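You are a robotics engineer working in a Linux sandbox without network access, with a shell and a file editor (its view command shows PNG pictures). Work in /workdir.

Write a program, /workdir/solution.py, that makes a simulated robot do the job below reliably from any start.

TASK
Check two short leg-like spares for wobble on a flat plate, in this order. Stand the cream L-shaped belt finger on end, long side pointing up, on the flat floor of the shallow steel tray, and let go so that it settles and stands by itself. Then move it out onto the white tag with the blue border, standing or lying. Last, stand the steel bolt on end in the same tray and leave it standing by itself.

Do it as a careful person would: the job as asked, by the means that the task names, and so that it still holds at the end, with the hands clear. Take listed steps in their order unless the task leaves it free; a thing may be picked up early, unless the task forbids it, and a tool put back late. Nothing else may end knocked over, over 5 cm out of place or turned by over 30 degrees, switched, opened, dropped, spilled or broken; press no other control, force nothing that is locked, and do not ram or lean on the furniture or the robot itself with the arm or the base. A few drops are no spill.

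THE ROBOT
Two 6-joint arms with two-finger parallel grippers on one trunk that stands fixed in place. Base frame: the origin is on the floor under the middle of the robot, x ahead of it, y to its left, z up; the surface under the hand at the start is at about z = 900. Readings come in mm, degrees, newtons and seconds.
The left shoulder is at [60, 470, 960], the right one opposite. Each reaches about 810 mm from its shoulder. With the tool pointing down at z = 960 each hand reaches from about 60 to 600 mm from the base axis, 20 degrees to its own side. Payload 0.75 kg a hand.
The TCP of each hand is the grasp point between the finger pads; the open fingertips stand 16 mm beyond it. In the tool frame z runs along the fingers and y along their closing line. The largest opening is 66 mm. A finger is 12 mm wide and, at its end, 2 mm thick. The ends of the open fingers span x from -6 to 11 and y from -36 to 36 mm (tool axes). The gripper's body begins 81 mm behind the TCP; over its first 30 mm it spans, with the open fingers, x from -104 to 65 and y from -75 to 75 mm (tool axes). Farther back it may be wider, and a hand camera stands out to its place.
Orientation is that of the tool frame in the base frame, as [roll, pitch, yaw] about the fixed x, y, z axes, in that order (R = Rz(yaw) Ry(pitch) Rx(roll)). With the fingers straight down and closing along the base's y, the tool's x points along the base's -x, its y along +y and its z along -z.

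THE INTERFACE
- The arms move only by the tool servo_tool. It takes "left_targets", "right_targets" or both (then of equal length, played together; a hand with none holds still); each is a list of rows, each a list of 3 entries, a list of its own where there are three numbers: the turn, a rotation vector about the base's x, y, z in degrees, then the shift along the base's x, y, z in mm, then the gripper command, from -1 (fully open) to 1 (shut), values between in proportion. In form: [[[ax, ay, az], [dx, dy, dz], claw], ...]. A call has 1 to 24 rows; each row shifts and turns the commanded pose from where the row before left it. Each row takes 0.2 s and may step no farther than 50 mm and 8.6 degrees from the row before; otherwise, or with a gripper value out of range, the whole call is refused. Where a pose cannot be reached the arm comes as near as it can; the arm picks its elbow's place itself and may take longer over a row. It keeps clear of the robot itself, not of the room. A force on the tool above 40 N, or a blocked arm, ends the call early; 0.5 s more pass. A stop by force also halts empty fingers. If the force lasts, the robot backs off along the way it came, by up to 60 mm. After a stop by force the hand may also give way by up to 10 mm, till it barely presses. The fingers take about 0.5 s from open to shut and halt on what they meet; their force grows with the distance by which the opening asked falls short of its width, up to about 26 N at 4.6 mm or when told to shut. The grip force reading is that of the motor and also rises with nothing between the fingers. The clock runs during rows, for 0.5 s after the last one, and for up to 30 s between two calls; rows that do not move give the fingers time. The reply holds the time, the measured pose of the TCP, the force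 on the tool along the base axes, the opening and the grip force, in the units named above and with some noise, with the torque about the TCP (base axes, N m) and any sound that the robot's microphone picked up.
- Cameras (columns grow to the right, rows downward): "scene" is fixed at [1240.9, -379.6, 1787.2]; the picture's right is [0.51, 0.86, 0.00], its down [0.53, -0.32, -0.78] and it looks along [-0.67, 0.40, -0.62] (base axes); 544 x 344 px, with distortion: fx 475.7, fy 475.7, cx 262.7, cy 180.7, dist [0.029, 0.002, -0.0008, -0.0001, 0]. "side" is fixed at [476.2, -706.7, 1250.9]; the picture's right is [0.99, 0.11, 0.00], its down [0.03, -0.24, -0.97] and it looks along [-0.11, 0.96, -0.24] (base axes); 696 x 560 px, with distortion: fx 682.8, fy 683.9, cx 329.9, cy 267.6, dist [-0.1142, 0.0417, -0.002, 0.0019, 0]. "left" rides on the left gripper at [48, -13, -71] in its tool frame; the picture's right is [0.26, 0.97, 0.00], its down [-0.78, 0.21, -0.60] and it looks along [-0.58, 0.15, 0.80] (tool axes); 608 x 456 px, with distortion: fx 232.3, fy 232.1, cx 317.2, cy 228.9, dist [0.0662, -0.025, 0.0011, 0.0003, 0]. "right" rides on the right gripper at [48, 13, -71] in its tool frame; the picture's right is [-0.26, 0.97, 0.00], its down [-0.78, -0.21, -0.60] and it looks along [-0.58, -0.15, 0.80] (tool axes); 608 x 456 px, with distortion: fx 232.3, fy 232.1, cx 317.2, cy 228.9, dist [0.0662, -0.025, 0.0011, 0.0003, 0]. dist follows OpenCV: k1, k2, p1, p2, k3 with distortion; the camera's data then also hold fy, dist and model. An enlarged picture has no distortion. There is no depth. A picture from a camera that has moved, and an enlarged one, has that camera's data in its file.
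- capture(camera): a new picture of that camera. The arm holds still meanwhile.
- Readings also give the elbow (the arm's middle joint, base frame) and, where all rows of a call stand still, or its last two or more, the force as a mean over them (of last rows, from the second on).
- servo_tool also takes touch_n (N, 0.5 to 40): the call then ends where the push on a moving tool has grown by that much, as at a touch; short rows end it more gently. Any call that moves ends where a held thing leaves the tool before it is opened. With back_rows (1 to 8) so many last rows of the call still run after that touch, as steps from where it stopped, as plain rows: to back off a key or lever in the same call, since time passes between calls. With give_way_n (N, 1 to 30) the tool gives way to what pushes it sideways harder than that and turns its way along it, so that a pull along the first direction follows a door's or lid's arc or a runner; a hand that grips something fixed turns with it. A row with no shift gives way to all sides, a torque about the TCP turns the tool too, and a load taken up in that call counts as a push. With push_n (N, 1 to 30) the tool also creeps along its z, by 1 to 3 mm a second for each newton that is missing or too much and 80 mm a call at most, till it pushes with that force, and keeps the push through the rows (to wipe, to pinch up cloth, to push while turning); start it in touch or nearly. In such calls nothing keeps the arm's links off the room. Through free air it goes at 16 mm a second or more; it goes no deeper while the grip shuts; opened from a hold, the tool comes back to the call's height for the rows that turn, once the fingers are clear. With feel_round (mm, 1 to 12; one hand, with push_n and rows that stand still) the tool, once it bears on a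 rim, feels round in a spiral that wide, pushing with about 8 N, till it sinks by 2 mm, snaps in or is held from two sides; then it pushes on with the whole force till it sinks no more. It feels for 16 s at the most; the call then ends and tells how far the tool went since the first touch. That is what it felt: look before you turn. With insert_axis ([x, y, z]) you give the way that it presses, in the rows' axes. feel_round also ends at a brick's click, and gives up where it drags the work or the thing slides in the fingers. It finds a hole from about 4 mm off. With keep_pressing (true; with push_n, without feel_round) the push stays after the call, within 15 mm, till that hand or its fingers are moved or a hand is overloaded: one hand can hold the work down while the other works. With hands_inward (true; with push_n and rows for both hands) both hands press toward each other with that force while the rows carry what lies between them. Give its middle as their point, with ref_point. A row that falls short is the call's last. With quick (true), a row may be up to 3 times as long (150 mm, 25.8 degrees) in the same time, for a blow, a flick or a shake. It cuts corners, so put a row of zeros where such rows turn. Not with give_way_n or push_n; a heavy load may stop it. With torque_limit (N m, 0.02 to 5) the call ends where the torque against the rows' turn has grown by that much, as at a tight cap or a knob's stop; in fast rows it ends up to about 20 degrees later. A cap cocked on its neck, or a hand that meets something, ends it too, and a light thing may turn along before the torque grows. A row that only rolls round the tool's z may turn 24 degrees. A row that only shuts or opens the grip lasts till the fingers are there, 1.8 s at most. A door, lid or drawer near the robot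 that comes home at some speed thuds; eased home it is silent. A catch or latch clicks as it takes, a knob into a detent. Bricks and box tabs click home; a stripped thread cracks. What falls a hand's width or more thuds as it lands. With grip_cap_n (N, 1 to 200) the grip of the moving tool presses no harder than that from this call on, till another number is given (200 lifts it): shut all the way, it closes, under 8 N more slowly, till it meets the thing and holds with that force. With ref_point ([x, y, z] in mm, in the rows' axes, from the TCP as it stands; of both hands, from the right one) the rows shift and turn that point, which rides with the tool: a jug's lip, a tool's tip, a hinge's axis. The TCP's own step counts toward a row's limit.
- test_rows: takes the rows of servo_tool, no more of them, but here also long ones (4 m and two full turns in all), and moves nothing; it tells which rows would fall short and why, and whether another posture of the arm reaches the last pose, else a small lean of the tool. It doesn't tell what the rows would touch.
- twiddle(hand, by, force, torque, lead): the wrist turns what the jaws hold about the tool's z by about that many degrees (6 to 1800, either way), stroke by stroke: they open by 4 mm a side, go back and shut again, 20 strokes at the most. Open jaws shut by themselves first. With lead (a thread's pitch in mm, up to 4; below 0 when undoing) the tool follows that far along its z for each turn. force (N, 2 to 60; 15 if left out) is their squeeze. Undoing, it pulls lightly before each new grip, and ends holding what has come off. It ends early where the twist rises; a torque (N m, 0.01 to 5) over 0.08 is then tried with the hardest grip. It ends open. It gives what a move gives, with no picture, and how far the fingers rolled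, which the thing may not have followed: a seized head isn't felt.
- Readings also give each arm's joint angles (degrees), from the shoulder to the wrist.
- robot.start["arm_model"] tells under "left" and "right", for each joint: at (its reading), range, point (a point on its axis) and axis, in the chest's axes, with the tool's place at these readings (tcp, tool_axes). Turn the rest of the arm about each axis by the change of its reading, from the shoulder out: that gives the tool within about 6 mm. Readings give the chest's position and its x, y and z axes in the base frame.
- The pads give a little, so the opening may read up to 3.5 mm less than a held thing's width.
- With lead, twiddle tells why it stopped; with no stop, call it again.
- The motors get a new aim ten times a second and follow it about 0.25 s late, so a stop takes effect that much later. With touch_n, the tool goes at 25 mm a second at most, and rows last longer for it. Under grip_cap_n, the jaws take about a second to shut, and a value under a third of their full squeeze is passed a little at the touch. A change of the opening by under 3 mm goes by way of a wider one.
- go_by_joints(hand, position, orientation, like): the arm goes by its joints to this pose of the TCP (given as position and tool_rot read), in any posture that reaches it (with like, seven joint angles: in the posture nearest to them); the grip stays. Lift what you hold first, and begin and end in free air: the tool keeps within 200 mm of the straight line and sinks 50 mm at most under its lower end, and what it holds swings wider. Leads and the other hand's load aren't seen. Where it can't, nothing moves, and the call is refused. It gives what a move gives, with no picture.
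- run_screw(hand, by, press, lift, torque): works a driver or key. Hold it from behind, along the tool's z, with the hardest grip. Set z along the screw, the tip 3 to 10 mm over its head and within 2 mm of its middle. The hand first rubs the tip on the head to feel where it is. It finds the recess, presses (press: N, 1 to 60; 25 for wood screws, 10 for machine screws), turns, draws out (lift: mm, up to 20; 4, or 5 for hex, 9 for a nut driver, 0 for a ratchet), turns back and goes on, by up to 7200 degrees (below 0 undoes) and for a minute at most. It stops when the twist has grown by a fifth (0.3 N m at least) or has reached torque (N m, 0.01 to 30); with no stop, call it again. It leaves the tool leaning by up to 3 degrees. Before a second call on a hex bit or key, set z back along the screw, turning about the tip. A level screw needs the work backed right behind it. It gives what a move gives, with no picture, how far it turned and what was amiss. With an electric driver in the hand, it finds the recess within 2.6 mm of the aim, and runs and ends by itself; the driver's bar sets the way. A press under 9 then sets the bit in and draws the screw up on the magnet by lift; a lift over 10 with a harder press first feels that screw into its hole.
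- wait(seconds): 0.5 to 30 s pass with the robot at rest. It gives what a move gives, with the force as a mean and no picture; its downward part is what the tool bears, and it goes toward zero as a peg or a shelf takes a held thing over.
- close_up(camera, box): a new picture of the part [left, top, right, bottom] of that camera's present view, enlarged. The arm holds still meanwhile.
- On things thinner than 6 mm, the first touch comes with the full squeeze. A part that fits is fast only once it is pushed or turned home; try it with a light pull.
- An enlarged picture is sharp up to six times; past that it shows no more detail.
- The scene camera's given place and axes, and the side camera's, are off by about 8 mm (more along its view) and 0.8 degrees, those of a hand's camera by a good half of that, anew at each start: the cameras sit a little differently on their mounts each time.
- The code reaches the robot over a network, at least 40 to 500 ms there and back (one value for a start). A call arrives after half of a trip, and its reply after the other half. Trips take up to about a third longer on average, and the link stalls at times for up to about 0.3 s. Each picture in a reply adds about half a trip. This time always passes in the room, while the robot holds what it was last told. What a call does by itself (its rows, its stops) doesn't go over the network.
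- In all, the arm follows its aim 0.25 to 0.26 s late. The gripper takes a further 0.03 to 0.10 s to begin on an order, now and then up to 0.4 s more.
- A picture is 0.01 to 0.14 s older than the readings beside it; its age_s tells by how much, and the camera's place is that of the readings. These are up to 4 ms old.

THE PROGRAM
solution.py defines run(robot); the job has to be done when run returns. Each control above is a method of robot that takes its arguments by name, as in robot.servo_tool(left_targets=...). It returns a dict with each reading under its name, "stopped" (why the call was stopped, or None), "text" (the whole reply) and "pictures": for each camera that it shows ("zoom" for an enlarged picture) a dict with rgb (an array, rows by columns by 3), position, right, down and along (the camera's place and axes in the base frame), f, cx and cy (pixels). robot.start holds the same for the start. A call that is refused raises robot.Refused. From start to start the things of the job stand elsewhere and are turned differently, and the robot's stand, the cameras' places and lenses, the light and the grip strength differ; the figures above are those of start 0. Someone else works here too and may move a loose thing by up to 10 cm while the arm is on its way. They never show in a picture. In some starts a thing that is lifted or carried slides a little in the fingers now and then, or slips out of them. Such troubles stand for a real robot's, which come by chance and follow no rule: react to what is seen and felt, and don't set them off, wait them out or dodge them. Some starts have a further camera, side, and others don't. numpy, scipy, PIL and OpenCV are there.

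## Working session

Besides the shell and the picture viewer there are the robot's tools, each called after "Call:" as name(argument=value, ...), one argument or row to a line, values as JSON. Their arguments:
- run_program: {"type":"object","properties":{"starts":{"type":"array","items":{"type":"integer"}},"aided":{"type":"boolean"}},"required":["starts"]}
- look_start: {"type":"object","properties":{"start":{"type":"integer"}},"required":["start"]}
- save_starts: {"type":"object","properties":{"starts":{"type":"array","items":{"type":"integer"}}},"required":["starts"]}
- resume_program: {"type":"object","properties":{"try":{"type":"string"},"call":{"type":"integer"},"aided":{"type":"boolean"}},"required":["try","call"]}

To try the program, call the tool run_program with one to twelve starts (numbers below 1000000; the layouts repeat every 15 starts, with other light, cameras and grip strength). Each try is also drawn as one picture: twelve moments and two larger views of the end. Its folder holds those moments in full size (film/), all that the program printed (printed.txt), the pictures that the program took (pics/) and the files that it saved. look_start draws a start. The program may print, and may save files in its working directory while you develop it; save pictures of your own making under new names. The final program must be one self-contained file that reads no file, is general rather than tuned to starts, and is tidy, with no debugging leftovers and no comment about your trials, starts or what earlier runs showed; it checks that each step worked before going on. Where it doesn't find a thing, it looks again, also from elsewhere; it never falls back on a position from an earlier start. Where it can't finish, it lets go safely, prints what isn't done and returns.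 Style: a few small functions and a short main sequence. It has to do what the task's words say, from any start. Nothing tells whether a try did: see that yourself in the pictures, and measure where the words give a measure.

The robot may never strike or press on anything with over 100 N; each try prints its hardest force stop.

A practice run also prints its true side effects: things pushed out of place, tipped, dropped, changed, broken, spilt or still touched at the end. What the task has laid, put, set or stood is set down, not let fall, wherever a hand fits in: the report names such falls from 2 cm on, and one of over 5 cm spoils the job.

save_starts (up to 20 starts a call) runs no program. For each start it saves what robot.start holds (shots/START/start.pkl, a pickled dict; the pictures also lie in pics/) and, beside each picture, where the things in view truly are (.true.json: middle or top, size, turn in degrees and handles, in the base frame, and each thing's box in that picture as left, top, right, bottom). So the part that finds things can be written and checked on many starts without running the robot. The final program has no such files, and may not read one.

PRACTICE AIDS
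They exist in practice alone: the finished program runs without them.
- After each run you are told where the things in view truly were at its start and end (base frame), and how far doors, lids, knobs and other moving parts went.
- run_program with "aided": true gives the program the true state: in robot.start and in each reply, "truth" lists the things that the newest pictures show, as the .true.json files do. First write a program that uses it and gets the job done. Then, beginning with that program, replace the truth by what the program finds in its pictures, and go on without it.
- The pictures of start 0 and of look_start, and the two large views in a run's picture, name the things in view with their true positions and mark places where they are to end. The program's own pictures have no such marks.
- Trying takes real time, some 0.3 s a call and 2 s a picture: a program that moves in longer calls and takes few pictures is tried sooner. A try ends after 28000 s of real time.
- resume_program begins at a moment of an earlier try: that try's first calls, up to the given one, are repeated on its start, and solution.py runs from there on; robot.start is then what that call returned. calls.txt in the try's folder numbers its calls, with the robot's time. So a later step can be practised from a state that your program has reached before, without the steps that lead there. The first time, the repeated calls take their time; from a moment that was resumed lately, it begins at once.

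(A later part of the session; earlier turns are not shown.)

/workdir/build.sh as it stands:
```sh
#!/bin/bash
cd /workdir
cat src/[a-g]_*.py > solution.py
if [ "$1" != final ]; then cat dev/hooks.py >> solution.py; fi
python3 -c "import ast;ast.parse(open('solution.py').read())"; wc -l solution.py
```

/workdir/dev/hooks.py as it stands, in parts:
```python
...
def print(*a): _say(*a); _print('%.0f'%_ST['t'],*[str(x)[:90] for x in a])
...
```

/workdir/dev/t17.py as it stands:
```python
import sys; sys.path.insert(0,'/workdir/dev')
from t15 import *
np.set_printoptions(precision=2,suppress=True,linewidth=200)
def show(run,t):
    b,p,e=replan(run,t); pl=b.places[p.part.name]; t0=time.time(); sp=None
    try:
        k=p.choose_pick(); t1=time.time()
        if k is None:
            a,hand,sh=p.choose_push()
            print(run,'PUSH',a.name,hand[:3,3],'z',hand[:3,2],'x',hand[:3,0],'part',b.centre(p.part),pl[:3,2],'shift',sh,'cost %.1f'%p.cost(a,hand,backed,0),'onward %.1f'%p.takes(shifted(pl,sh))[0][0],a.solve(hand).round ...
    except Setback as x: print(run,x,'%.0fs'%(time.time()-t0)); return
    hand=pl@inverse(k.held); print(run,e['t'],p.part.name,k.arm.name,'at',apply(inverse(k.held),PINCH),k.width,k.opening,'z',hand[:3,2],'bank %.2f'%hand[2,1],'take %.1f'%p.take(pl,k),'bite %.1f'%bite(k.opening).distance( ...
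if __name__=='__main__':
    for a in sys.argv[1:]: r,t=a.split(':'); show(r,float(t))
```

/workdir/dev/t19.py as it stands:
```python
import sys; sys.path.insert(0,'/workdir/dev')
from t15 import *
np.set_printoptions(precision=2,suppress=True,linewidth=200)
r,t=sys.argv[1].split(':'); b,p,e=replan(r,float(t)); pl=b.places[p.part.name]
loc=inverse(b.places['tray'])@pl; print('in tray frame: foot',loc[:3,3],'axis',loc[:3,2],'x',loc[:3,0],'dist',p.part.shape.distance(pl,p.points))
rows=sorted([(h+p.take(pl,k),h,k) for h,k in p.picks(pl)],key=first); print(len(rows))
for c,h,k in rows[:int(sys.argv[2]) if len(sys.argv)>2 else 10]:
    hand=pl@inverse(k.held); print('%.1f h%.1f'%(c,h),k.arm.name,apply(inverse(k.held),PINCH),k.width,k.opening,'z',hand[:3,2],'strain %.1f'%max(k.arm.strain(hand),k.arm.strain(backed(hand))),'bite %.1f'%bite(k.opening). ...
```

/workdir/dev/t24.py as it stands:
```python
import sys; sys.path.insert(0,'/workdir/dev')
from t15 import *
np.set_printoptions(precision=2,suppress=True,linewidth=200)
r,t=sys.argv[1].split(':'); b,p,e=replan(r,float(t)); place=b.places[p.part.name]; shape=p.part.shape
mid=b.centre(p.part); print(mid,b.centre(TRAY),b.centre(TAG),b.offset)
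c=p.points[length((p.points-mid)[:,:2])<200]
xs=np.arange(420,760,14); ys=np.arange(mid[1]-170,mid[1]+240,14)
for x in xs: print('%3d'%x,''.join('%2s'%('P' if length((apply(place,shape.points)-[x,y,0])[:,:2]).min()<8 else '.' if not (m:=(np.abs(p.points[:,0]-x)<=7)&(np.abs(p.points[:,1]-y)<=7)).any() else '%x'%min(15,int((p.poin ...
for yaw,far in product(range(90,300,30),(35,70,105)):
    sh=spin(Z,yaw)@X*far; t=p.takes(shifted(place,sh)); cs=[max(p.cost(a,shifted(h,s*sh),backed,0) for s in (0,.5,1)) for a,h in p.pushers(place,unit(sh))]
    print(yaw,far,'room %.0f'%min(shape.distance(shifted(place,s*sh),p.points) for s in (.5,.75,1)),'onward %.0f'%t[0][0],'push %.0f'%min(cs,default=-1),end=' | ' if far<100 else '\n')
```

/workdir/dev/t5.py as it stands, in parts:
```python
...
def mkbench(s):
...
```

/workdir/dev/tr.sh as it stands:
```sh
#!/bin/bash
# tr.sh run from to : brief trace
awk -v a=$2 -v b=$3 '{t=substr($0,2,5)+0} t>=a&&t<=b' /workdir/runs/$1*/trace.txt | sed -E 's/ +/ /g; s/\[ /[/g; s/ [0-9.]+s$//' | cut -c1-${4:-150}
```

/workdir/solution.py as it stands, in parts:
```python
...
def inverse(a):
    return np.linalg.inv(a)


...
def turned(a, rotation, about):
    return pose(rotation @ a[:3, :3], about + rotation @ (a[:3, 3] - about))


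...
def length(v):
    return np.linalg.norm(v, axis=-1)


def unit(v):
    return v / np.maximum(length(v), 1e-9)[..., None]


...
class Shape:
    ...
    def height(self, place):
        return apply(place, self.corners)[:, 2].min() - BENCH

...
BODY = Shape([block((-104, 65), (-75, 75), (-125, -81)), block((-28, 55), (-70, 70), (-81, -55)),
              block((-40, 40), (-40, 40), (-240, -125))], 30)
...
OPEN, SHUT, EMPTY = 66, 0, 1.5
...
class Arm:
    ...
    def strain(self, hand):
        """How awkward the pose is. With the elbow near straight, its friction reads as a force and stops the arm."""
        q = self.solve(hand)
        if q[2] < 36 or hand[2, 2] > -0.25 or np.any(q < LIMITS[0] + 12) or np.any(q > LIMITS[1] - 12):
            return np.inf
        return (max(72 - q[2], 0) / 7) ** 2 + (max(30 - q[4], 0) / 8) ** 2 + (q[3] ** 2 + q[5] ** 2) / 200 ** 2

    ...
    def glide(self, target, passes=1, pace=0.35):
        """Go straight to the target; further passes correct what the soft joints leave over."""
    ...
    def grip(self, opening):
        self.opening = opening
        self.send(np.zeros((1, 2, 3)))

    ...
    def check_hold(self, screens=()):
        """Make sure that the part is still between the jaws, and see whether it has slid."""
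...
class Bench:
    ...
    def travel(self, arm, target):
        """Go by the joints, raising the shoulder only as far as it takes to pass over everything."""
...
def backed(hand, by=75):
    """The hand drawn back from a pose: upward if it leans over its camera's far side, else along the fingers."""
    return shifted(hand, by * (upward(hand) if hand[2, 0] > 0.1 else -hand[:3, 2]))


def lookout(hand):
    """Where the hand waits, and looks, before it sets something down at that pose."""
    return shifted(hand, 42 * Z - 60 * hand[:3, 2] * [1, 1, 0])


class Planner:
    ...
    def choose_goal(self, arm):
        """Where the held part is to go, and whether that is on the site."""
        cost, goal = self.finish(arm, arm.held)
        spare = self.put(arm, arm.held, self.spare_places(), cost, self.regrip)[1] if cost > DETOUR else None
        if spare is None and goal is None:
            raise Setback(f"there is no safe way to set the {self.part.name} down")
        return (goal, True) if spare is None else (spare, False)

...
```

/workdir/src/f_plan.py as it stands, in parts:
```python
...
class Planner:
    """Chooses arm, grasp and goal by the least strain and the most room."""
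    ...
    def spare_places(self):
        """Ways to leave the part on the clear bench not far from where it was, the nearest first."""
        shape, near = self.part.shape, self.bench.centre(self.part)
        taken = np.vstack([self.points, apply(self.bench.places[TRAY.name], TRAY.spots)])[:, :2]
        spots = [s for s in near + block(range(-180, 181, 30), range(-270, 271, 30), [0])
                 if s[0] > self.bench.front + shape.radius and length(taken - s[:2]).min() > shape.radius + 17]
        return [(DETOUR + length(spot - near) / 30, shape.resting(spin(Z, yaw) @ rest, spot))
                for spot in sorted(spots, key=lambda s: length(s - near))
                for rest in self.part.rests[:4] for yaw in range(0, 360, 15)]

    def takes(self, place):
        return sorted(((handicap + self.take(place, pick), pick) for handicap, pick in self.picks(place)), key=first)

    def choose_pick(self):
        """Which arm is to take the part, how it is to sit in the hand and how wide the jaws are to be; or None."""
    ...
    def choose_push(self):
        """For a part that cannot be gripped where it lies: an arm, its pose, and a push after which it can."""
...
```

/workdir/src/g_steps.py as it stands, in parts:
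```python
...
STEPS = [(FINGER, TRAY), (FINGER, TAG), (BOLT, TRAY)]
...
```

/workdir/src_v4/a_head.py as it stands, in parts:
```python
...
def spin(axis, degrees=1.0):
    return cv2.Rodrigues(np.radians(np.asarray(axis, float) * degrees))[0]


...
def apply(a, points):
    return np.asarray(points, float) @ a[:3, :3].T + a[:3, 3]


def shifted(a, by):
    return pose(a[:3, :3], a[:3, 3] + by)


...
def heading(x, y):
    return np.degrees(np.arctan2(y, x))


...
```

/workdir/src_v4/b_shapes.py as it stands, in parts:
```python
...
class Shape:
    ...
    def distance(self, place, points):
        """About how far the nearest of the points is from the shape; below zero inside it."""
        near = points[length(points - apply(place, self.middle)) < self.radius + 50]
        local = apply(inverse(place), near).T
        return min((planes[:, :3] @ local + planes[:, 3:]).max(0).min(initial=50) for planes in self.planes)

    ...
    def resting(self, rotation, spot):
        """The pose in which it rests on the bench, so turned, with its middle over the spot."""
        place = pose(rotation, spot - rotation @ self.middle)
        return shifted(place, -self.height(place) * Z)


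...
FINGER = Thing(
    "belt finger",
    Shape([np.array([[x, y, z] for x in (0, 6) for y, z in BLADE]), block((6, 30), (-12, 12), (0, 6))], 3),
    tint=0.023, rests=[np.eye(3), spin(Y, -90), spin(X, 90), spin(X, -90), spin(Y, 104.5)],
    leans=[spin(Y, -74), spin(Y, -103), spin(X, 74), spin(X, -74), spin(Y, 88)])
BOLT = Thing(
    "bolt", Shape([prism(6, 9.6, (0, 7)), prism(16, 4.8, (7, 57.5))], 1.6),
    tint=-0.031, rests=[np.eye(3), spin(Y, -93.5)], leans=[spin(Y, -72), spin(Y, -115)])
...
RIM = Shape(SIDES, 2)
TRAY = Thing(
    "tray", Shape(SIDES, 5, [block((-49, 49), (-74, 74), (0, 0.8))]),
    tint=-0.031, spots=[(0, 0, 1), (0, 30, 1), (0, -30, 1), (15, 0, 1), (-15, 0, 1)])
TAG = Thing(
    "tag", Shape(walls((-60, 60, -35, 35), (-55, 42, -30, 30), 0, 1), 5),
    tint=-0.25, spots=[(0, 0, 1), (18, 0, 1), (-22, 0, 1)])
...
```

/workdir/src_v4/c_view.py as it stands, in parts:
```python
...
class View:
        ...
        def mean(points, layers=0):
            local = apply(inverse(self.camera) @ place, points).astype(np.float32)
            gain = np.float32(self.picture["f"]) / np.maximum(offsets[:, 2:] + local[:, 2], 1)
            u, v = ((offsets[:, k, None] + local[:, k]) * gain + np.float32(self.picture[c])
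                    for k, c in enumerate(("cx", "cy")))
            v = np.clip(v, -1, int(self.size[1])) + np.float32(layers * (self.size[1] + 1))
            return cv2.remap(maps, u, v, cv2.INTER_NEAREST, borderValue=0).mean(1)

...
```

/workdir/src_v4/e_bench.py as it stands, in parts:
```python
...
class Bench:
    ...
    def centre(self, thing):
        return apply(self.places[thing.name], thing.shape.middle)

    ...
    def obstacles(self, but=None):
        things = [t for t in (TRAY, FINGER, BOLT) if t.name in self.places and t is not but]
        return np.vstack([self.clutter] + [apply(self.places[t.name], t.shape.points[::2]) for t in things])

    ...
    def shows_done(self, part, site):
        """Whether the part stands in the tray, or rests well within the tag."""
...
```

```bash
cd /workdir && dev/tr.sh 019_start123 146 215 170 | grep -v glide; python3 dev/t19.py 019_start123:188 8; python3 dev/t24.py 019_start123:188; python3 - <<'E'
from PIL import Image
im=Image.open('/workdir/runs/019_start123/film.png'); im.crop((0,600,640,1000)).resize((1120,700)).save('/workdir/m_123.png')
E
```

```text
[149.7] grip 4 gap 3.9 [505.3 -34.4 1001. ]
[150.7] grip 24 gap 23.9 [505.2 -33.7 1000. ]
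[161.4] travel right [197.7 -553.4 1152.2] err [-2.3 6.6 2.2] [0. -0.5 0.3] q [-31.6 -34.3 102.7 0.3 111.2 -11.8]
[166.3] travel right [373.1 -173.6 1105.7] err [4.5 -3.1 -4.3] [-0.6 0.1 -0.4] q [43.6 16.4 59.1 -0.4 105. -0.2]
[166.3] fit #101 tray reach 30 0.62 0.62 0.62 [492.2 -101.3 894.4] z[-0.02 0. 1. ] x[-1. -0.04 -0.02]
[166.3] FOUND tray [488.1 -103.5 910.2] [488.3 -103.6 901.2] z[-0.02 0. 1. ] x[-1. -0.04 -0.02]
[166.3] fit #103 belt finger reach 30 0.14 0.14 0.14 [520.3 -104.7 893.7] z[0.47 0.88 -0.02] x[0.01 0.02 1. ]
[166.3] fit #103 belt finger reach 30 0.15 0.15 0.15 [514.5 -107.6 909.7] z[0.46 0.87 -0.18] x[0.15 0.12 0.98]
[166.3] fit #106 belt finger reach 125 0.54 0.54 0.54 [528.6 -98.7 923.8] z[0.68 0.68 -0.27] x[-0.19 -0.19 -0.96]
[166.3] fit #108 belt finger reach 30 0.51 0.51 0.51 [526.2 -100.6 927.9] z[0.67 0.69 -0.28] x[-0.21 -0.18 -0.96]
[166.3] fit #108 belt finger reach 30 0.47 0.47 0.47 [522.6 -102.8 932.3] z[0.66 0.72 -0.21] x[-0.2 -0.1 -0.97]
[166.3] FOUND belt finger [551.7 -72.1 905.2] [521.9 -103. 933.2] z[0.67 0.69 -0.28] x[-0.21 -0.18 -0.96]
[187.8] travel right [193.9 -555.8 1154. ] err [-6.1 4.2 4. ] [0.4 -0.8 1. ] q [-33.6 -34.5 102.4 0.8 111.6 -14.3]
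[187.8] Setback: there is no safe way to take the belt finger.
[195.9] fit #115 tray reach 30 0.70 0.70 0.70 [494.9 -103.6 904.9] z[0.02 -0. 1. ] x[1. -0.01 -0.02]
[195.9] FOUND tray [493.8 -101.9 910.1] [493.6 -101.9 901.1] z[0.02 -0. 1. ] x[1. -0.01 -0.02]
[195.9] fit #117 belt finger reach 30 0.64 0.64 0.64 [530.4 -102.5 937.6] z[0.7 0.66 -0.26] x[-0.23 -0.13 -0.96]
[195.9] fit #117 belt finger reach 30 0.57 0.57 0.57 [522.9 -105.5 934.6] z[0.84 0.53 0.08] x[0.04 0.08 -1. ]
[195.9] FOUND belt finger [559.8 -69.2 904.5] [528.8 -99.6 931.7] z[0.7 0.66 -0.26] x[-0.23 -0.13 -0.96]
[195.9] Setback: there is no safe way to take the belt finger.
[210.5] fit #123 tray reach 30 0.69 0.69 0.69 [494.7 -103.5 904.6] z[0.02 -0. 1. ] x[1. -0.01 -0.02]
[210.5] FOUND tray [493.7 -102. 910.2] [493.6 -102. 901.2] z[0.02 -0. 1. ] x[1. -0.01 -0.02]
[210.5] fit #125 belt finger reach 30 0.66 0.66 0.66 [530.3 -102.2 937.1] z[0.7 0.66 -0.26] x[-0.23 -0.13 -0.96]
[210.5] fit #125 belt finger reach 30 0.55 0.55 0.55 [522.8 -105.4 934.2] z[0.84 0.53 0.08] x[0.04 0.08 -1. ]
[210.5] FOUND belt finger [559.9 -69.1 904.5] [528.9 -99.6 931.7] z[0.7 0.66 -0.26] x[-0.23 -0.13 -0.96]
[210.5] Setback: there is no safe way to take the belt finger.
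in tray frame: foot [34.59  2.72 31.25] axis [ 0.7   0.67 -0.25] x [-0.21 -0.14 -0.97] dist -0.5647629320781107
216
31.4 h8.2 right [-3.55  0.   76.23] 24 46 z [ 0.33  0.37 -0.87] strain 20.7 bite 5.4 body 16
36.3 h13.2 right [-3.21  0.   76.32] 24 34 z [ 0.33  0.37 -0.87] strain 20.6 bite 6.6 body 15
42.2 h6.2 right [ 2.32  0.   55.82] 24 34 z [ 0.33  0.37 -0.87] strain 7.3 bite -1.1 body 15
inf h1.2 left [ 2.94 -0.   55.98] 24 46 z [ 0.33  0.37 -0.87] strain inf bite -3.1 body 12
inf h1.2 right [ 2.94 -0.   55.98] 24 46 z [ 0.33  0.37 -0.87] strain inf bite -3.1 body 12
inf h1.2 left [ 3.  0. 56.] 24 46 z [ 0.15  0.22 -0.96] strain inf bite -1.2 body 37
inf h1.2 right [ 3.  0. 56.] 24 46 z [ 0.15  0.22 -0.96] strain inf bite -1.2 body 37
inf h1.2 left [ 3.  0. 56.] 24 46 z [-0.7  -0.61 -0.36] strain inf bite 0.1 body -2
[559.81 -69.19 904.54] [ 493.8  -101.92  910.14] [ 638.58 -193.65  901.16] [-2.18 -7.    0.  ]
420  . . . . . . . . . . . . . . . . . . . . . . . . . . . . . .
434  . . . . . . . . . . . . . . . . . . . . . . . . . . . . . .
448  . . . . 1 1 1 1 1 1 1 1 1 1 1 1 . . . . 1 1 . . . . . . . .
462  . . . . 1 1 . . . . . . . . . 1 . . . . 0 0 . . . . . . . .
476  . . . . 1 1 . . . . . . . . . 1 . . . . 0 0 . . . . . . . .
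490  . . . . 1 1 . . . . . . . . . 1 . . . . 0 0 . . . . . . . .
504  . . . . 1 1 . . . . . . . . . 1 . . . . 0 0 . . . . . . . .
518  . . . . 1 1 . . . . P P . . . 1 . . . . . . . . . . . . . .
532  . . . . 1 . . . . P P P P . . 1 . . . . . . . . . . . . . .
546  . . . . 1 1 1 1 1 1 P 1 P P 1 1 . . . . . . . . . . . . . .
560  . . . . . . . . . . . P . P P . . . . . . . . . . . . . . .
574  . . . . . . . . . . . . P . P . . . . . . . . . . . . . . .
588  . . . . . . . . . . . . P P P P . . . . . . . . . . . . . .
602  . . . . . . . . . . . . . P P P . . . . . . . . . . . . . .
616  . . . . . . . . . . . . . . . . . . . . . . . . . . . 8 8 8
630  . . . . . . . . . . . . . . . . . . . . . . . . . . c b a 9
644  . . . . . . . . . . . . . . . . . . . . . . . . . . c c c c
658  . . . . . . . . . . . . . . . . . . . . . . . . . . c c c c
672  . . . . . . . . . . . . . . . . . . . . . . . . . . c c c c
686  . . . . . . . . . . . . . . . . . . . . . . . . . . c c c c
700  . . . . . . . . . . . . . . . . . . . . . . . . . . c c c c
714  . . . . . . . . . . . . . . . . . . . . . . . . . . c c c c
728  . . . . . . . . . . . . . . . . . . . . . . . . . . c c c c
742  . . . . . . . . . . . . . . . . . . . . . . . . . . c c c 1
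756  . . . . . . . . . . . . . . . . . . . . . . . . . . . . . .Traceback (most recent call last):
  File "/workdir/dev/t24.py", line 10, in <module>
    sh=spin(Z,yaw)@X*far; t=p.takes(shifted(place,sh)); cs=[max(p.cost(a,shifted(h,s*sh),backed,0) for s in (0,.5,1)) for a,h in p.pushers(place,unit(sh))]
                                                                                                                                 ~~~~~~~~~^^^^^^^^^^^^^^^^
TypeError: Planner.pushers() missing 1 required positional argument: 'way'
```

```bash
cd /workdir && sed -i 's/for rest in self.part.rests\[:4\] for yaw/for rest in self.part.rests for yaw/' src/f_plan.py && python3 dev/t17.py 019_start123:188 019_start123:196 && cat > dev/t25.py <<'E'
# full plans for random landing poses: t25.py seed n
import sys; sys.path.insert(0,'/workdir/dev')
from t5 import *
seed,n=int(sys.argv[1]),int(sys.argv[2]); rng=np.random.default_rng(seed); B={}
def settle(part,way,yaw,spot,pts):
    best=None
    for pitch,roll in product(range(-28,29,4),(-16,-8,0,8,16)):
        pl=part.shape.resting(spin(Z,yaw)@spin(Y,pitch)@spin(X,roll)@way,spot)
        for dz in range(0,22,1):
            q=shifted(pl,dz*Z)
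            if part.shape.distance(q,pts)>0: break
        h=apply(q,part.shape.points.mean(0))[2]+0.02*(abs(pitch)+abs(roll))
        if best is None or h<best[0]: best=h,q
    return best[1]
out=[]
for i in range(n):
    s=int(rng.integers(15))
    if s not in B: b=mkbench(s); B[s]=b,dict(b.places)
    b,P=B[s]; b.places=dict(P); tray,tag=b.centre(TRAY),b.centre(TAG)
    kind=i%3; part,site=STEPS[kind]
    a,z=[(b.centre(FINGER),tray),(tray,tag),(b.centre(BOLT),tray)][kind]
    if kind==2: b.places[FINGER.name]=FINGER.shape.resting(np.eye(3),tag)
    spot=a+(z-a)*rng.uniform(0,1)+np.append(rng.normal(0,35,2),0)
    w=int(rng.choice([1,2,3,4],p=[.3,.2,.2,.3])) if part is FINGER else 1
    pts=apply(b.places['tray'],RIM.points); yaw=rng.uniform(0,360)
    pl=part.shape.resting(spin(Z,yaw)@part.rests[w],spot)
    if part.shape.distance(pl,b.obstacles(but=part)[:len(b.clutter)])<3: continue
    if part is FINGER and part.shape.distance(pl,apply(b.places['bolt'],BOLT.shape.points))<1: continue
    lean=part.shape.distance(pl,pts)<0
    if lean: pl=settle(part,part.rests[w],yaw,spot,pts)
    b.places[part.name]=pl
    if b.shows_done(part,site): continue
    t=time.time(); p=Planner(b,part,site); r='pick' if p.choose_pick() else None
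    if r is None:
        try: p.choose_push(); r='push'
        except Setback: r='NONE'
    print(r,kind,'L%d'%s,'rest',w,'lean' if lean else 'flat',(spot-tray)[:2].round(),'abs',spot[:2].round(),'yaw %.0f'%heading(*pl[:2,2]),'take %.0f'%min(map(first,p.takes(pl)),default=np.inf),'%.0fs'%(time.time()-t),flush=True)
    out.append((r,s,kind,dict(b.places))); pickle.dump(out,open(f'/workdir/dev/t25_{seed}.pkl','wb'))
E
(timeout 540 python3 dev/t25.py 1 300 > dev/t25_1.txt 2>&1 & timeout 540 python3 dev/t25.py 2 300 > dev/t25_2.txt 2>&1; wait); cat dev/t25_[12].txt | awk '{print $1,$2}' | sort | uniq -c; grep -hv "^pick" dev/t25_[12].txt
```

```text
019_start123 195.9 belt finger right at [-3.55  0.   76.23] 24 46 z [ 0.33  0.37 -0.87] bank 0.06 take 23.3 bite 5.4 fin inf 9s
019_start123 210.5 belt finger right at [-3.61  0.   76.22] 24 46 z [ 0.33  0.38 -0.87] bank 0.06 take 23.3 bite 5.6 fin inf 10s
      2 NONE 1
     52 pick 0
     44 pick 1
     50 pick 2
      6 push 1
      1 push 2
push 1 L0 rest 4 flat [149. -48.] abs [589.  52.] yaw -165 take inf 8s
NONE 1 L8 rest 4 lean [ 65. -43.] abs [ 555. -193.] yaw -47 take inf 5s
push 1 L10 rest 4 flat [239. -29.] abs [ 679. -129.] yaw 152 take inf 6s
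NONE 1 L3 rest 4 lean [ 54. -39.] abs [ 544. -139.] yaw 76 take inf 6s
push 1 L11 rest 4 flat [172.  98.] abs [612. 198.] yaw 6 take 4 25s
push 2 L6 rest 1 flat [42. 66.] abs [482. -84.] yaw -36 take inf 28s
push 1 L14 rest 2 lean [-27.   2.] abs [413. -98.] yaw -77 take inf 4s
push 1 L4 rest 3 flat [205. 116.] abs [645. 216.] yaw 6 take 5 27s
push 1 L13 rest 4 flat [154.  83.] abs [594. 183.] yaw 95 take inf 6s
```

```bash
cd /workdir && cat > dev/far.py <<'E'

# ======== development faults: force a push, and drop the finger far out
_run2=run
def run(robot):
    global TRIES
    TRIES=12
    seed=int(abs(robot.start['left_position'][0])*10); rng=np.random.default_rng(seed); st={'drops':2,'force':{FINGER.name:1,BOLT.name:1}}
    _sd=set_down; _cp=Planner.choose_pick
    def cp(p):
        c=p.bench.centre(p.part)
        if st['force'][p.part.name] and c[2]<925 and (p.part is BOLT or st['drops']<2):
            st['force'][p.part.name]-=1; print('FORCE',c.round()); return None
        return _cp(p)
    Planner.choose_pick=cp
    def sd(b,arm,site):
        goal,on=Planner(b,arm.part,site).choose_goal(arm)
        if on and site is TAG and st['drops']:
            hand=lookout(goal@inverse(arm.held))
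            for _ in range(80):
                to=b.centre(TRAY)+[rng.uniform(95,170),rng.uniform(-110,110),0]
                T=shifted(hand,(to-apply(hand@arm.held,arm.part.shape.middle))*[1,1,0]); T=turned(T,spin(unit(rng.normal(size=3)*[1,1,0]),22),T[:3,3]); T=shifted(T,-20*Z)
                if arm.strain(T)<12 and BODY.distance(T,b.obstacles(but=arm.part))>20 and BODY.height(T)>15 and length((to-b.centre(TAG))[:2])>70: break
            else: return _sd(b,arm,site)
            st['drops']-=1
            b.travel(arm,T); print('DROP',to[:2].round()); arm.grip(50); arm.glide(backed(arm.pose)); arm.grip(SHUT); arm.check_hold()
        _sd(b,arm,site)
    globals()['set_down']=sd
    _run2(robot)
E
./build.sh && cat dev/far.py >> solution.py
```

```text
1115 solution.py
```

Call:
run_program(
  starts=[150,152,153,154],
)

```text
start 150: the program ran to its end; ended at 1351 s after 411 calls; force stops 1, the hardest at 40 N; side effects: none; picture: runs/020_start150/film.png
truly, at the start (base frame, mm): spare belt finger middle [412.0, -31.0, 915.0], turned 0.0 degrees; weighing tray inside top [440.0, 100.0, 901.0], turned 0.0 degrees; batch tag middle [674.0, 196.0, 901.0], turned 49.0 degrees; bolt middle [420.0, 250.0, 909.0], turned 0.0 degrees; weighing tray middle [440.0, 100.0, 909.0], turned 0.0 degrees; marker pen middle [380.0, -230.0, 909.0], turned 0.0 degrees; plate group middle [625.0, 330.0, 983.0], turned 0.0 degrees; gauge jaw middle [610.0, -194.0, 952.0], slid to 0.0 (shut 27.0, open 0.0); plate group middle [625.0, 405.0, 983.0], turned 0.0 degrees; setting block middle [570.0, -355.0, 950.0], turned 0.0 degrees
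truly, at the end (base frame, mm): spare belt finger middle [661.0, 178.0, 950.0], turned -81.0 degrees; weighing tray inside top [440.0, 100.0, 901.0], turned 0.0 degrees; batch tag middle [672.0, 196.0, 901.0], turned 49.0 degrees; bolt middle [437.0, 98.0, 929.0], turned -155.0 degrees; bench scale tare button middle [552.0, -601.0, 956.0], slid to -0.0 (shut 0.0, open 2.0)
truly, parts that move: gauge jaw slides from 27 (shut) to 0 (open) mm: 0 at the start, 0 to 0 on the way, 0 at the end; bench scale tare button slides from 0 (shut) to 2 (open) mm: -0 at the start, -0 to -0 on the way, -0 at the end; test button slides from 0 (shut) to 4 (open) mm: -0 at the start, -0 to -0 on the way, -0 at the end; tester power switch turns from 0 (shut) to 60 (open) degrees: 0 at the start, 0 to 0 on the way, 0 at the end; top bench drawer slides from 0 (shut) to 380 (open) mm: 0 at the start, 0 to 0 on the way, 0 at the end; middle bench drawer slides from 0 (shut) to 380 (open) mm: 0 at the start, 0 to 0 on the way, 0 at the end
162 Setback: the belt finger has moved.
338 DROP [571.  63.]
345 Setback: the belt finger has slipped out of the hand.
360 FORCE [636.  77. 917.]
410 Setback: the belt finger had to be pushed to where it can be gripped.
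552 Setback: there is no safe way to take the belt finger.
769 DROP [574. 157.]
776 Setback: the belt finger has slipped out of the hand.
874 Setback: the left arm was stopped: stopped in row 3 (left hand): the force on the tool pas
1039 FORCE [417. 252. 907.]
1112 Setback: the bolt had to be pushed to where it can be gripped.
1324 Done.

start 152: the program ran to its end; ended at 875 s after 309 calls; force stops 0; side effects: none; picture: runs/020_start152/film.png
truly, at the start (base frame, mm): spare belt finger middle [412.0, -231.0, 915.0], turned 0.0 degrees; weighing tray inside top [440.0, -100.0, 901.0], turned 0.0 degrees; batch tag middle [652.0, -144.0, 901.0], turned 42.0 degrees; bolt middle [420.0, 50.0, 909.0], turned 0.0 degrees; weighing tray middle [440.0, -100.0, 909.0], turned 0.0 degrees; marker pen middle [380.0, -430.0, 909.0], turned 0.0 degrees; gauge jaw middle [610.0, -394.0, 952.0], slid to 0.0 (shut 27.0, open 0.0); plate group middle [625.0, 130.0, 983.0], turned 0.0 degrees; plate group middle [625.0, 205.0, 983.0], turned 0.0 degrees; setting block middle [570.0, -555.0, 950.0], turned 0.0 degrees; plate group middle [625.0, 280.0, 983.0], turned 0.0 degrees
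truly, at the end (base frame, mm): spare belt finger middle [603.0, -143.0, 950.0], turned 0.0 degrees; weighing tray inside top [440.0, -100.0, 901.0], turned 0.0 degrees; batch tag middle [604.0, -146.0, 901.0], turned 40.0 degrees; bolt middle [440.0, -98.0, 929.0], turned -175.0 degrees; marker pen middle [380.0, -430.0, 909.0], turned 0.0 degrees; setting block middle [570.0, -555.0, 950.0], turned 0.0 degrees; rubber stamp middle [542.0, 630.0, 939.0], turned 90.0 degrees
truly, parts that move: gauge jaw slides from 27 (shut) to 0 (open) mm: 0 at the start, 0 to 0 on the way, 0 at the end; test button slides from 0 (shut) to 4 (open) mm: -0 at the start, -0 to -0 on the way, -0 at the end; tester power switch turns from 0 (shut) to 60 (open) degrees: 0 at the start, 0 to 0 on the way, 0 at the end; front test probe slides from 0 (shut) to 3 (open) mm: -0 at the start, -0 to -0 on the way, -0 at the end; probe arm turns from 0 (shut) to 100 (open) degrees: 100 at the start, 100 to 100 on the way, 100 at the end; top bench drawer slides from 0 (shut) to 380 (open) mm: 0 at the start, 0 to 0 on the way, 0 at the end; rear test probe slides from 0 (shut) to 3 (open) mm: -0 at the start, -0 to -0 on the way, -0 at the end; middle bench drawer slides from 0 (shut) to 380 (open) mm: 0 at the start, 0 to 0 on the way, 0 at the end
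170 DROP [578. -85.]
175 Setback: the belt finger has slipped out of the hand.
189 FORCE [ 575. -125.  913.]
249 Setback: the belt finger had to be pushed to where it can be gripped.
428 DROP [543. -26.]
433 Setback: the belt finger has slipped out of the hand.
513 Setback: the belt finger is not upright in the hand.
564 FORCE [415.  58. 907.]
634 Setback: the bolt had to be pushed to where it can be gripped.
854 Done.

start 153: the program ran to its end; ended at 863 s after 281 calls; force stops 0; side effects: none; picture: runs/020_start153/film.png
truly, at the start (base frame, mm): spare belt finger middle [462.0, -231.0, 915.0], turned 0.0 degrees; weighing tray inside top [490.0, -100.0, 901.0], turned 0.0 degrees; batch tag middle [635.0, -190.0, 901.0], turned -59.0 degrees; bolt middle [470.0, 50.0, 909.0], turned 0.0 degrees; weighing tray middle [490.0, -100.0, 909.0], turned 0.0 degrees; marker pen middle [430.0, -430.0, 909.0], turned 0.0 degrees; plate group middle [675.0, 130.0, 983.0], turned 0.0 degrees; plate group middle [675.0, 205.0, 983.0], turned 0.0 degrees; gauge jaw middle [660.0, -394.0, 952.0], slid to 0.0 (shut 27.0, open 0.0)
truly, at the end (base frame, mm): spare belt finger middle [637.0, -192.0, 950.0], turned -97.0 degrees; weighing tray inside top [490.0, -100.0, 901.0], turned 0.0 degrees; batch tag middle [635.0, -190.0, 901.0], turned -59.0 degrees; bolt middle [494.0, -103.0, 929.0], turned -170.0 degrees; marker pen middle [430.0, -430.0, 909.0], turned 0.0 degrees
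truly, parts that move: gauge jaw slides from 27 (shut) to 0 (open) mm: 0 at the start, 0 to 0 on the way, 0 at the end; tester power switch turns from 0 (shut) to 60 (open) degrees: 0 at the start, 0 to 0 on the way, 0 at the end; probe arm turns from 0 (shut) to 100 (open) degrees: 100 at the start, 100 to 100 on the way, 100 at the end; front test probe slides from 0 (shut) to 3 (open) mm: -0 at the start, -0 to -0 on the way, -0 at the end; top bench drawer slides from 0 (shut) to 380 (open) mm: 0 at the start, 0 to 0 on the way, 0 at the end; middle bench drawer slides from 0 (shut) to 380 (open) mm: 0 at the start, 0 to 0 on the way, 0 at the end
184 DROP [ 657. -120.]
190 Setback: the belt finger has slipped out of the hand.
205 FORCE [ 725. -127.  916.]
205 Setback: there is no safe way to take the belt finger.
379 DROP [ 654. -116.]
385 Setback: the belt finger has slipped out of the hand.
399 Setback: there is no safe way to take the belt finger.
489 Setback: the tag is not where it was seen.
543 FORCE [471.  52. 907.]
616 Setback: the bolt had to be pushed to where it can be gripped.
839 Done.

start 154: the program ran to its end; ended at 2603 s after 731 calls; force stops 0; side effects: finger was dropped, not set down; picture: runs/020_start154/film.png
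truly, at the start (base frame, mm): spare belt finger middle [412.0, -31.0, 915.0], turned 0.0 degrees; weighing tray inside top [440.0, 100.0, 901.0], turned 0.0 degrees; batch tag middle [682.0, 197.0, 901.0], turned -180.0 degrees; bolt middle [420.0, 250.0, 909.0], turned 0.0 degrees; weighing tray middle [440.0, 100.0, 909.0], turned 0.0 degrees; marker pen middle [380.0, -230.0, 909.0], turned 0.0 degrees; plate group middle [625.0, 330.0, 983.0], turned 0.0 degrees; gauge jaw middle [610.0, -194.0, 952.0], slid to 0.0 (shut 27.0, open 0.0); plate group middle [625.0, 405.0, 983.0], turned 0.0 degrees; setting block middle [570.0, -355.0, 950.0], turned 0.0 degrees; plate group middle [625.0, 480.0, 983.0], turned 0.0 degrees
truly, at the end (base frame, mm): spare belt finger middle [609.0, -71.0, 915.0], turned -80.0 degrees; weighing tray inside top [440.0, 100.0, 901.0], turned 0.0 degrees; batch tag middle [682.0, 197.0, 901.0], turned -180.0 degrees; bolt middle [420.0, 250.0, 909.0], turned 0.0 degrees; bench scale tare button middle [552.0, -601.0, 956.0], slid to -0.0 (shut 0.0, open 2.0)
truly, parts that move: gauge jaw slides from 27 (shut) to 0 (open) mm: 0 at the start, 0 to 0 on the way, 0 at the end; test button slides from 0 (shut) to 4 (open) mm: -0 at the start, -0 to -0 on the way, -0 at the end; tester power switch turns from 0 (shut) to 60 (open) degrees: 0 at the start, 0 to 0 on the way, 0 at the end; top bench drawer slides from 0 (shut) to 380 (open) mm: 0 at the start, 0 to 0 on the way, 0 at the end; probe arm turns from 0 (shut) to 100 (open) degrees: 100 at the start, 100 to 100 on the way, 100 at the end; bench scale tare button slides from 0 (shut) to 2 (open) mm: -0 at the start, -0 to -0 on the way, -0 at the end; index button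 slides from 0 (shut) to 4 (open) mm: -0 at the start, -0 to -0 on the way, -0 at the end; tamp button slides from 0 (shut) to 4 (open) mm: -0 at the start, -0 to -0 on the way, -0 at the end
182 DROP [538.   7.]
187 Setback: the belt finger has slipped out of the hand.
201 FORCE [633. -49. 918.]
201 Setback: there is no safe way to take the belt finger.
306 Setback: there is no safe way to take the belt finger.
315 Setback: there is no safe way to take the belt finger.
330 Setback: there is no safe way to take the belt finger.
571 Setback: the belt finger had to be pushed to where it can be gripped.
912 Setback: there is no safe way to take the belt finger.
1448 Setback: there is no safe way to take the belt finger.
1629 Setback: there is no safe way to take the belt finger.
1937 Setback: the belt finger cannot be seen.
2284 Setback: the belt finger cannot be seen.
2562 Not done: putting the belt finger on the tag.
2562 Not done: putting the bolt on the tray.
```

```bash
cd /workdir && for s in 150 152 153 154; do echo "== $s"; grep -E "FOUND (belt|bolt)|MISSING|PUSH|FORCE|Setback|DROP" runs/020_start$s/trace.txt | sed -E 's/ +/ /g; s/\[ /[/g; s/\] \[[0-9. -]+\] z/] z/' | cut -c1-125 | uniq -f1 | awk '/FORCE|PUSH|pushed/{c=3} c-->0' ; done; dev/tr.sh 020_start150 360 410 130 | grep -v " fit"; dev/tr.sh 020_start150 855 876 130 | grep -v " fit"
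```

```text
== 150
[359.6] FORCE [636. 77. 917.]
[359.6] PUSH left [633.8 116.6 918.8] z[0.47 -0.35 -0.81] x[-0.65 0.49 -0.59] [-19. -32.9 0. ] 10.1s
[409.6] Setback: the belt finger had to be pushed to where it can be gripped.
[427.0] MISSING tag
[427.0] FOUND belt finger [643.8 346.6 949.4] z[0.01 -0.03 1. ] x[0.93 0.37 0. ]
[1038.8] FORCE [417. 252. 907.]
[1038.8] PUSH left [394.8 276.9 917.7] z[0.18 -0.1 -0.98] x[-0.85 0.49 -0.21] [32.9 -19. 0. ] 41.5s
[1112.3] Setback: the bolt had to be pushed to where it can be gripped.
[1121.5] FOUND bolt [417.3 252.2 906.8] z[1. 0.02 -0.07] x[0.07 -0.01 1. ]
[1226.0] FOUND bolt [416.5 250.6 907.2] z[-0.97 -0.24 -0.06] x[-0.06 0. 1. ]
== 152
[189.2] FORCE [575. -125. 913.]
[189.2] PUSH right [639.9 -159.1 918.8] z[0.59 0.05 -0.81] x[-0.81 -0.08 -0.59] [-63. 0. 0.] 11.6s
[249.1] Setback: the belt finger had to be pushed to where it can be gripped.
[265.5] MISSING tag
[265.5] MISSING belt finger
[563.7] FORCE [415. 58. 907.]
[563.7] PUSH left [362.8 12.4 918.8] z[0.14 -0.57 -0.81] x[-0.2 0.78 -0.59] [19. 32.9 0. ] 32.3s
[634.1] Setback: the bolt had to be pushed to where it can be gripped.
[645.6] FOUND bolt [416.3 56.1 907.1] z[1. 0.02 -0.05] x[0.05 0. 1. ]
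[754.9] FOUND bolt [351.3 89.9 907.4] z[-0.71 -0.7 -0.09] x[-0.06 -0.07 1. ]
== 153
[205.1] FORCE [725. -127. 916.]
[205.1] Setback: there is no safe way to take the belt finger.
[239.4] FOUND belt finger [708.9 -133.7 916.7] z[0.78 -0.63 0.03] x[-0.03 0.02 1. ]
[542.6] FORCE [471. 52. 907.]
[542.6] PUSH left [470. 15.3 918.8] z[0.4 -0.43 -0.81] x[-0.55 0.59 -0.59] [-19. 32.9 0. ] 29.1s
[616.3] Setback: the bolt had to be pushed to where it can be gripped.
[628.7] FOUND bolt [466.1 59.3 906.9] z[1. -0.02 -0.07] x[0.07 -0.01 1. ]
[744.0] FOUND bolt [410.2 93.3 906.9] z[-0.55 -0.83 -0.08] x[-0.04 -0.07 1. ]
== 154
[200.6] FORCE [633. -49. 918.]
[200.6] Setback: there is no safe way to take the belt finger.
[230.5] MISSING tray
[534.6] PUSH left [595.2 5.2 918.1] z[0.54 -0.51 -0.67] x[-0.49 0.46 -0.74] [-31.5 -54.6 0. ] 8.0s
[571.0] Setback: the belt finger had to be pushed to where it can be gripped.
[583.6] MISSING belt finger
[797.9] MISSING tray
[391.0] travel left [600.7 145.4 980. ] err [2.1 2.2 0.5] [-0.3 0.2 0.4] q [-29.6 33.6 63.1 -6. 47.7 9.5]
[392.3] glide [599.4 144.7 976.5] err [0.8 1.5 -3. ] [0.7 -0.2 -0. ]
[392.3] spot belt finger moved [-8.2 -0.1 -6. ] [2.1 0.1 0.6]
[395.2] grip 0 gap 0.0 [599. 144.7 975.8]
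[397.8] glide [624.4 117.3 930. ] err [-0.7 0.7 1.8] [0.2 0.2 0.1]
[404.1] touch [628.4 115.3 915. ] above lowest 15.8
[407.3] glide [614.3 93.8 915.7] err [4.9 11.4 0.7] [0.9 0.1 0.6]
[409.6] glide [611.1 93. 931.2] err [-8.2 -9.5 -9.5] [-0.2 1.3 -0.6]
[409.6] Setback: the belt finger had to be pushed to where it can be gripped.
[855.3] grip 0 gap 23.2 [649.2 148.6 918.1]
[859.4] glide [651.1 148.4 959.3] err [1.9 -0.2 9.2] [-0.2 -0.2 0. ]
[859.4] held [12. -0.6 80.4] pitch 122.2 side -1.6 gap 23.2
[859.4] GOAL False [442.4 391.7 900. ] z[-0. -1. 0.] x[0. 0. 1.] cost 5.9
[859.4] GOAL False [442.4 391.7 900. ] z[-0. -1. 0.] x[0. 0. 1.] cost 5.9
[873.5] Setback: the left arm was stopped: stopped in row 3 (left hand): the force on the tool passed its limit at 40 N (the readi
[874.9] glide [651.7 147.4 964.1] err [0. 0. 0.] [0. 0. 0.]
[874.9] held [12.1 -0.8 80.4] pitch 122.2 side -1.4 gap 23.2
```

```bash
cd /workdir && cat dev/lm.py | head -40; dev/tr.sh 020_start150 410 428 110 | grep -v glide | head -40; echo; dev/tr.sh 020_start152 250 266 110 | grep -v glide | head -24
```

```text
# lm.py run:idx ... (several runs)
import sys,os; sys.path.insert(0,'/workdir/dev')
from lg import *
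ims=[];lab=[];C={}
for a in sys.argv[1:]:
    run,ids=a.split(':'); L=load(run)
    for i in ids.split(','):
        if i.endswith('r'): ims.append(pic(L,int(i[:-1]))['rgb'][:,:,::-1].copy()); lab.append(run[-2:]+' '+i); continue
        v,f=fitview(L,int(i)); sh=TH[f['thing']].shape if f['thing'] in TH else jaws(66)
        ims.append(draw(v,[(sh,f['fits'][0][1])],1.5)); lab.append('%s #%s %.2f'%(run[-2:],i,f['fits'][0][0]))
mont(ims,'/workdir/m.png',int(os.environ.get('C',4)),int(os.environ.get('W',420)),int(os.environ.get('H',315)),lab)
[422.3] travel left [197.8 558.6 1152.7] err [-2.2 -1.4 2.7] [0.5 -0.1 -0.2] q [32.3 -33.7 102.2 0.3 111.1 12.
[427.0] travel left [418.6 228. 1105.3] err [3.6 0.7 -4.7] [-0.4 0.7 0.3] q [-33.7 16.7 58.8 -0.7 104.9 0.2]
[427.0] fit #232 tray reach 30 0.67 0.67 0.67 [445. 110.6 892.3] z[-0. -0.01 1. ] x[1. 0.03 0. ]
[427.0] FOUND tray [442.6 114.7 910.1] [442.6 114.8 901.1] z[-0. -0.01 1. ] x[1. 0.03 0. ]
[427.0] fit #234 tag reach 30 0.00 0.00 0.00 [711.1 227.4 900. ] z[0. 0. 1.] x[0.59 0.81 0. ]
[427.0] fit #236 tag reach 125 0.18 0.18 0.18 [623.4 317.7 912.5] z[-0. 0.02 1. ] x[-0.93 -0.36 0.01]
[427.0] fit #238 tag reach 125 0.10 0.10 0.10 [566.2 178.5 900. ] z[-0. 0. 1.] x[0.98 0.18 0. ]
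[427.0] fit #240 tag reach 125 0.19 0.19 0.19 [642.9 331.9 902.3] z[-0.01 -0. 1. ] x[0.88 0.47 0.01]
[427.0] fit #242 tag reach 125 0.13 0.13 0.13 [545.9 150.2 900. ] z[-0. 0. 1.] x[-0.18 0.98 -0. ]
[427.0] fit #244 tag reach 125 0.09 0.09 0.09 [544.7 172.1 900.3] z[0. -0. 1.] x[0.96 0.3 0. ]
[427.0] fit #246 tag reach 125 0.00 0.00 0.00 [586.2 -203.1 900. ] z[0. 0. 1.] x[-0.45 0.89 0. ]
[427.0] fit #248 tag reach 125 0.03 0.03 0.03 [411.1 -171.5 900. ] z[-0. 0. 1.] x[0.94 -0.34 0. ]
[427.0] fit #250 tag reach 125 0.00 0.00 0.00 [717.5 -343.8 900. ] z[0. 0. 1.] x[0.45 -0.89 0. ]
[427.0] fit #252 tag reach 125 0.04 0.04 0.04 [401.9 -180.8 896.1] z[0. -0.04 1. ] x[0.98 -0.19 -0.01]
[427.0] MISSING tag
[427.0] fit #254 belt finger reach 30 0.00 0.00 0.00 [638.9 131.5 900. ] z[-0.59 -0.81 0. ] x[0. 0. 1.]
[427.0] fit #254 belt finger reach 30 0.00 0.00 0.00 [577.9 104.6 900. ] z[0.78 -0.57 0.28] x[-0.22 0.16 0.96]
[427.0] fit #257 belt finger reach 125 0.00 0.00 0.00 [760.1 140. 900. ] z[0. 0. 1.] x[0. 1. 0.]
[427.0] fit #259 belt finger reach 125 0.00 0.00 0.00 [710.3 191.6 930.5] z[0.92 -0.3 -0.25] x[-0.24 0.08 -0.9
[427.0] fit #261 belt finger reach 125 0.00 0.00 0.00 [578.6 -198.5 900. ] z[0. 0. 1.] x[-0.95 -0.31 0. ]
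[427.0] fit #263 belt finger reach 125 0.14 0.13 0.13 [493.3 100.4 930. ] z[-0.05 0.97 -0.25] x[0.02 -0.25 -0.
[427.0] fit #265 belt finger reach 125 0.27 0.27 0.27 [552.2 310.6 929.7] z[0.97 0.07 -0.24] x[-0.24 0.05 -0.9
[427.0] fit #267 belt finger reach 30 0.22 0.22 0.22 [628.7 309.8 943.3] z[-0.97 0.02 -0.24] x[0.24 0.04 -0.97
[427.0] fit #267 belt finger reach 30 0.47 0.47 0.47 [652.4 364.1 913.4] z[-0.89 -0.36 0.28] x[0.36 -0.93 -0.0
[427.0] fit #270 belt finger reach 30 0.42 0.42 0.42 [624.7 340.9 898.9] z[0.01 -0.03 1. ] x[0.93 0.37 0. ]
[427.0] fit #270 belt finger reach 30 0.39 0.39 0.39 [661.7 367.9 915. ] z[-0.89 -0.36 0.28] x[0.37 -0.93 -0.0
[427.0] fit #273 belt finger reach 30 0.63 0.63 0.63 [629.4 342.7 900.3] z[0.01 -0.03 1. ] x[0.93 0.37 0. ]
[427.0] fit #273 belt finger reach 30 0.26 0.26 0.26 [652.7 363. 911.3] z[-0.89 -0.37 0.27] x[0.4 -0.91 0.09]
[427.0] FOUND belt finger [643.8 346.6 949.4] [629.3 342.6 900.4] z[0.01 -0.03 1. ] x[0.93 0.37 0. ]

[260.8] travel right [198.1 -556.2 1151.2] err [-1.9 3.8 1.2] [0.1 -1. 0.4] q [-32.7 -34.3 102.9 0.6 110.6 -12
[265.5] travel right [421.7 -235.9 1105.5] err [3.2 -3.3 -4.5] [-1. 0.4 -0.7] q [33.2 16.7 58.8 -0.6 105.4 0.2
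[265.5] fit #153 tray reach 30 0.75 0.75 0.74 [445.6 -93.4 903.2] z[-0.06 -0.03 1. ] x[-1. 0.01 -0.06]
[265.5] FOUND tray [444.7 -94.5 913.7] [445.2 -94.3 904.8] z[-0.06 -0.03 1. ] x[-1. 0.01 -0.06]
[265.5] fit #155 tag reach 30 0.00 0.00 0.00 [674.1 -166.3 900. ] z[0. 0. 1.] x[-0.89 -0.45 0. ]
[265.5] fit #157 tag reach 125 0.00 0.00 0.00 [705.4 -232.5 900. ] z[0. 0. 1.] x[0.95 0.31 0. ]
[265.5] fit #159 tag reach 125 0.03 0.02 0.02 [564.1 -225.4 900. ] z[-0. -0. 1.] x[0.81 -0.59 0. ]
[265.5] fit #161 tag reach 125 0.16 0.16 0.16 [607.5 -324.7 898.5] z[0. -0.01 1. ] x[-1. -0.07 0. ]
[265.5] fit #163 tag reach 125 0.13 0.13 0.13 [455.5 -132.6 892.7] z[-0.01 -0. 1. ] x[1. -0.01 0.01]
[265.5] fit #165 tag reach 125 0.00 0.00 0.00 [586.2 203.1 900. ] z[0. 0. 1.] x[0.45 0.89 0. ]
[265.5] fit #167 tag reach 125 0.07 0.07 0.07 [538. -261.4 903.7] z[0. 0. 1.] x[-1. 0.04 0. ]
[265.5] fit #169 tag reach 125 0.13 0.13 0.13 [433.3 30. 896.5] z[-0. 0.02 1. ] x[0.02 1. -0.02]
[265.5] fit #171 tag reach 125 0.00 0.00 0.00 [642.5 356.2 900. ] z[0. 0. 1.] x[-0.45 -0.89 0. ]
[265.5] fit #173 tag reach 125 0.00 0.00 0.00 [545. 356.2 900. ] z[0. 0. 1.] x[0.95 -0.31 0. ]
[265.5] MISSING tag
[265.5] fit #175 belt finger reach 30 0.00 0.00 0.00 [523.1 -164.4 912. ] z[0.31 0.95 0. ] x[0.95 -0.31 0. ]
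[265.5] fit #175 belt finger reach 30 0.00 0.00 0.00 [543. -165.7 900. ] z[0.44 0.86 0.28] x[-0.13 -0.25 0.96]
[265.5] fit #178 belt finger reach 125 0.02 0.02 0.02 [498.9 -232.8 913.2] z[0.99 0.13 -0. ] x[-0.13 0.99 0. ]
[265.5] fit #180 belt finger reach 125 0.05 0.05 0.04 [498.4 -240. 913.7] z[0.96 0.27 -0. ] x[-0.27 0.96 -0. ]
[265.5] fit #182 belt finger reach 125 0.03 0.03 0.03 [493.6 -234.4 912.9] z[1. -0.08 0. ] x[0.08 1. -0. ]
[265.5] fit #184 belt finger reach 125 0.19 0.19 0.19 [633.8 -462.4 915.5] z[-0.74 0.67 -0.02] x[0.67 0.74 0.0
[265.5] fit #186 belt finger reach 125 0.00 0.00 0.00 [773.4 199.6 930.5] z[-0.68 -0.68 -0.25] x[0.18 0.18 -0.
[265.5] fit #188 belt finger reach 125 0.23 0.23 0.23 [540.8 -407. 912.9] z[-0.19 0.98 -0. ] x[0.98 0.19 -0.03
[265.5] fit #190 belt finger reach 30 0.19 0.19 0.19 [539. -405. 914.6] z[-0.16 0.99 0.01] x[0.99 0.16 -0.01]
```

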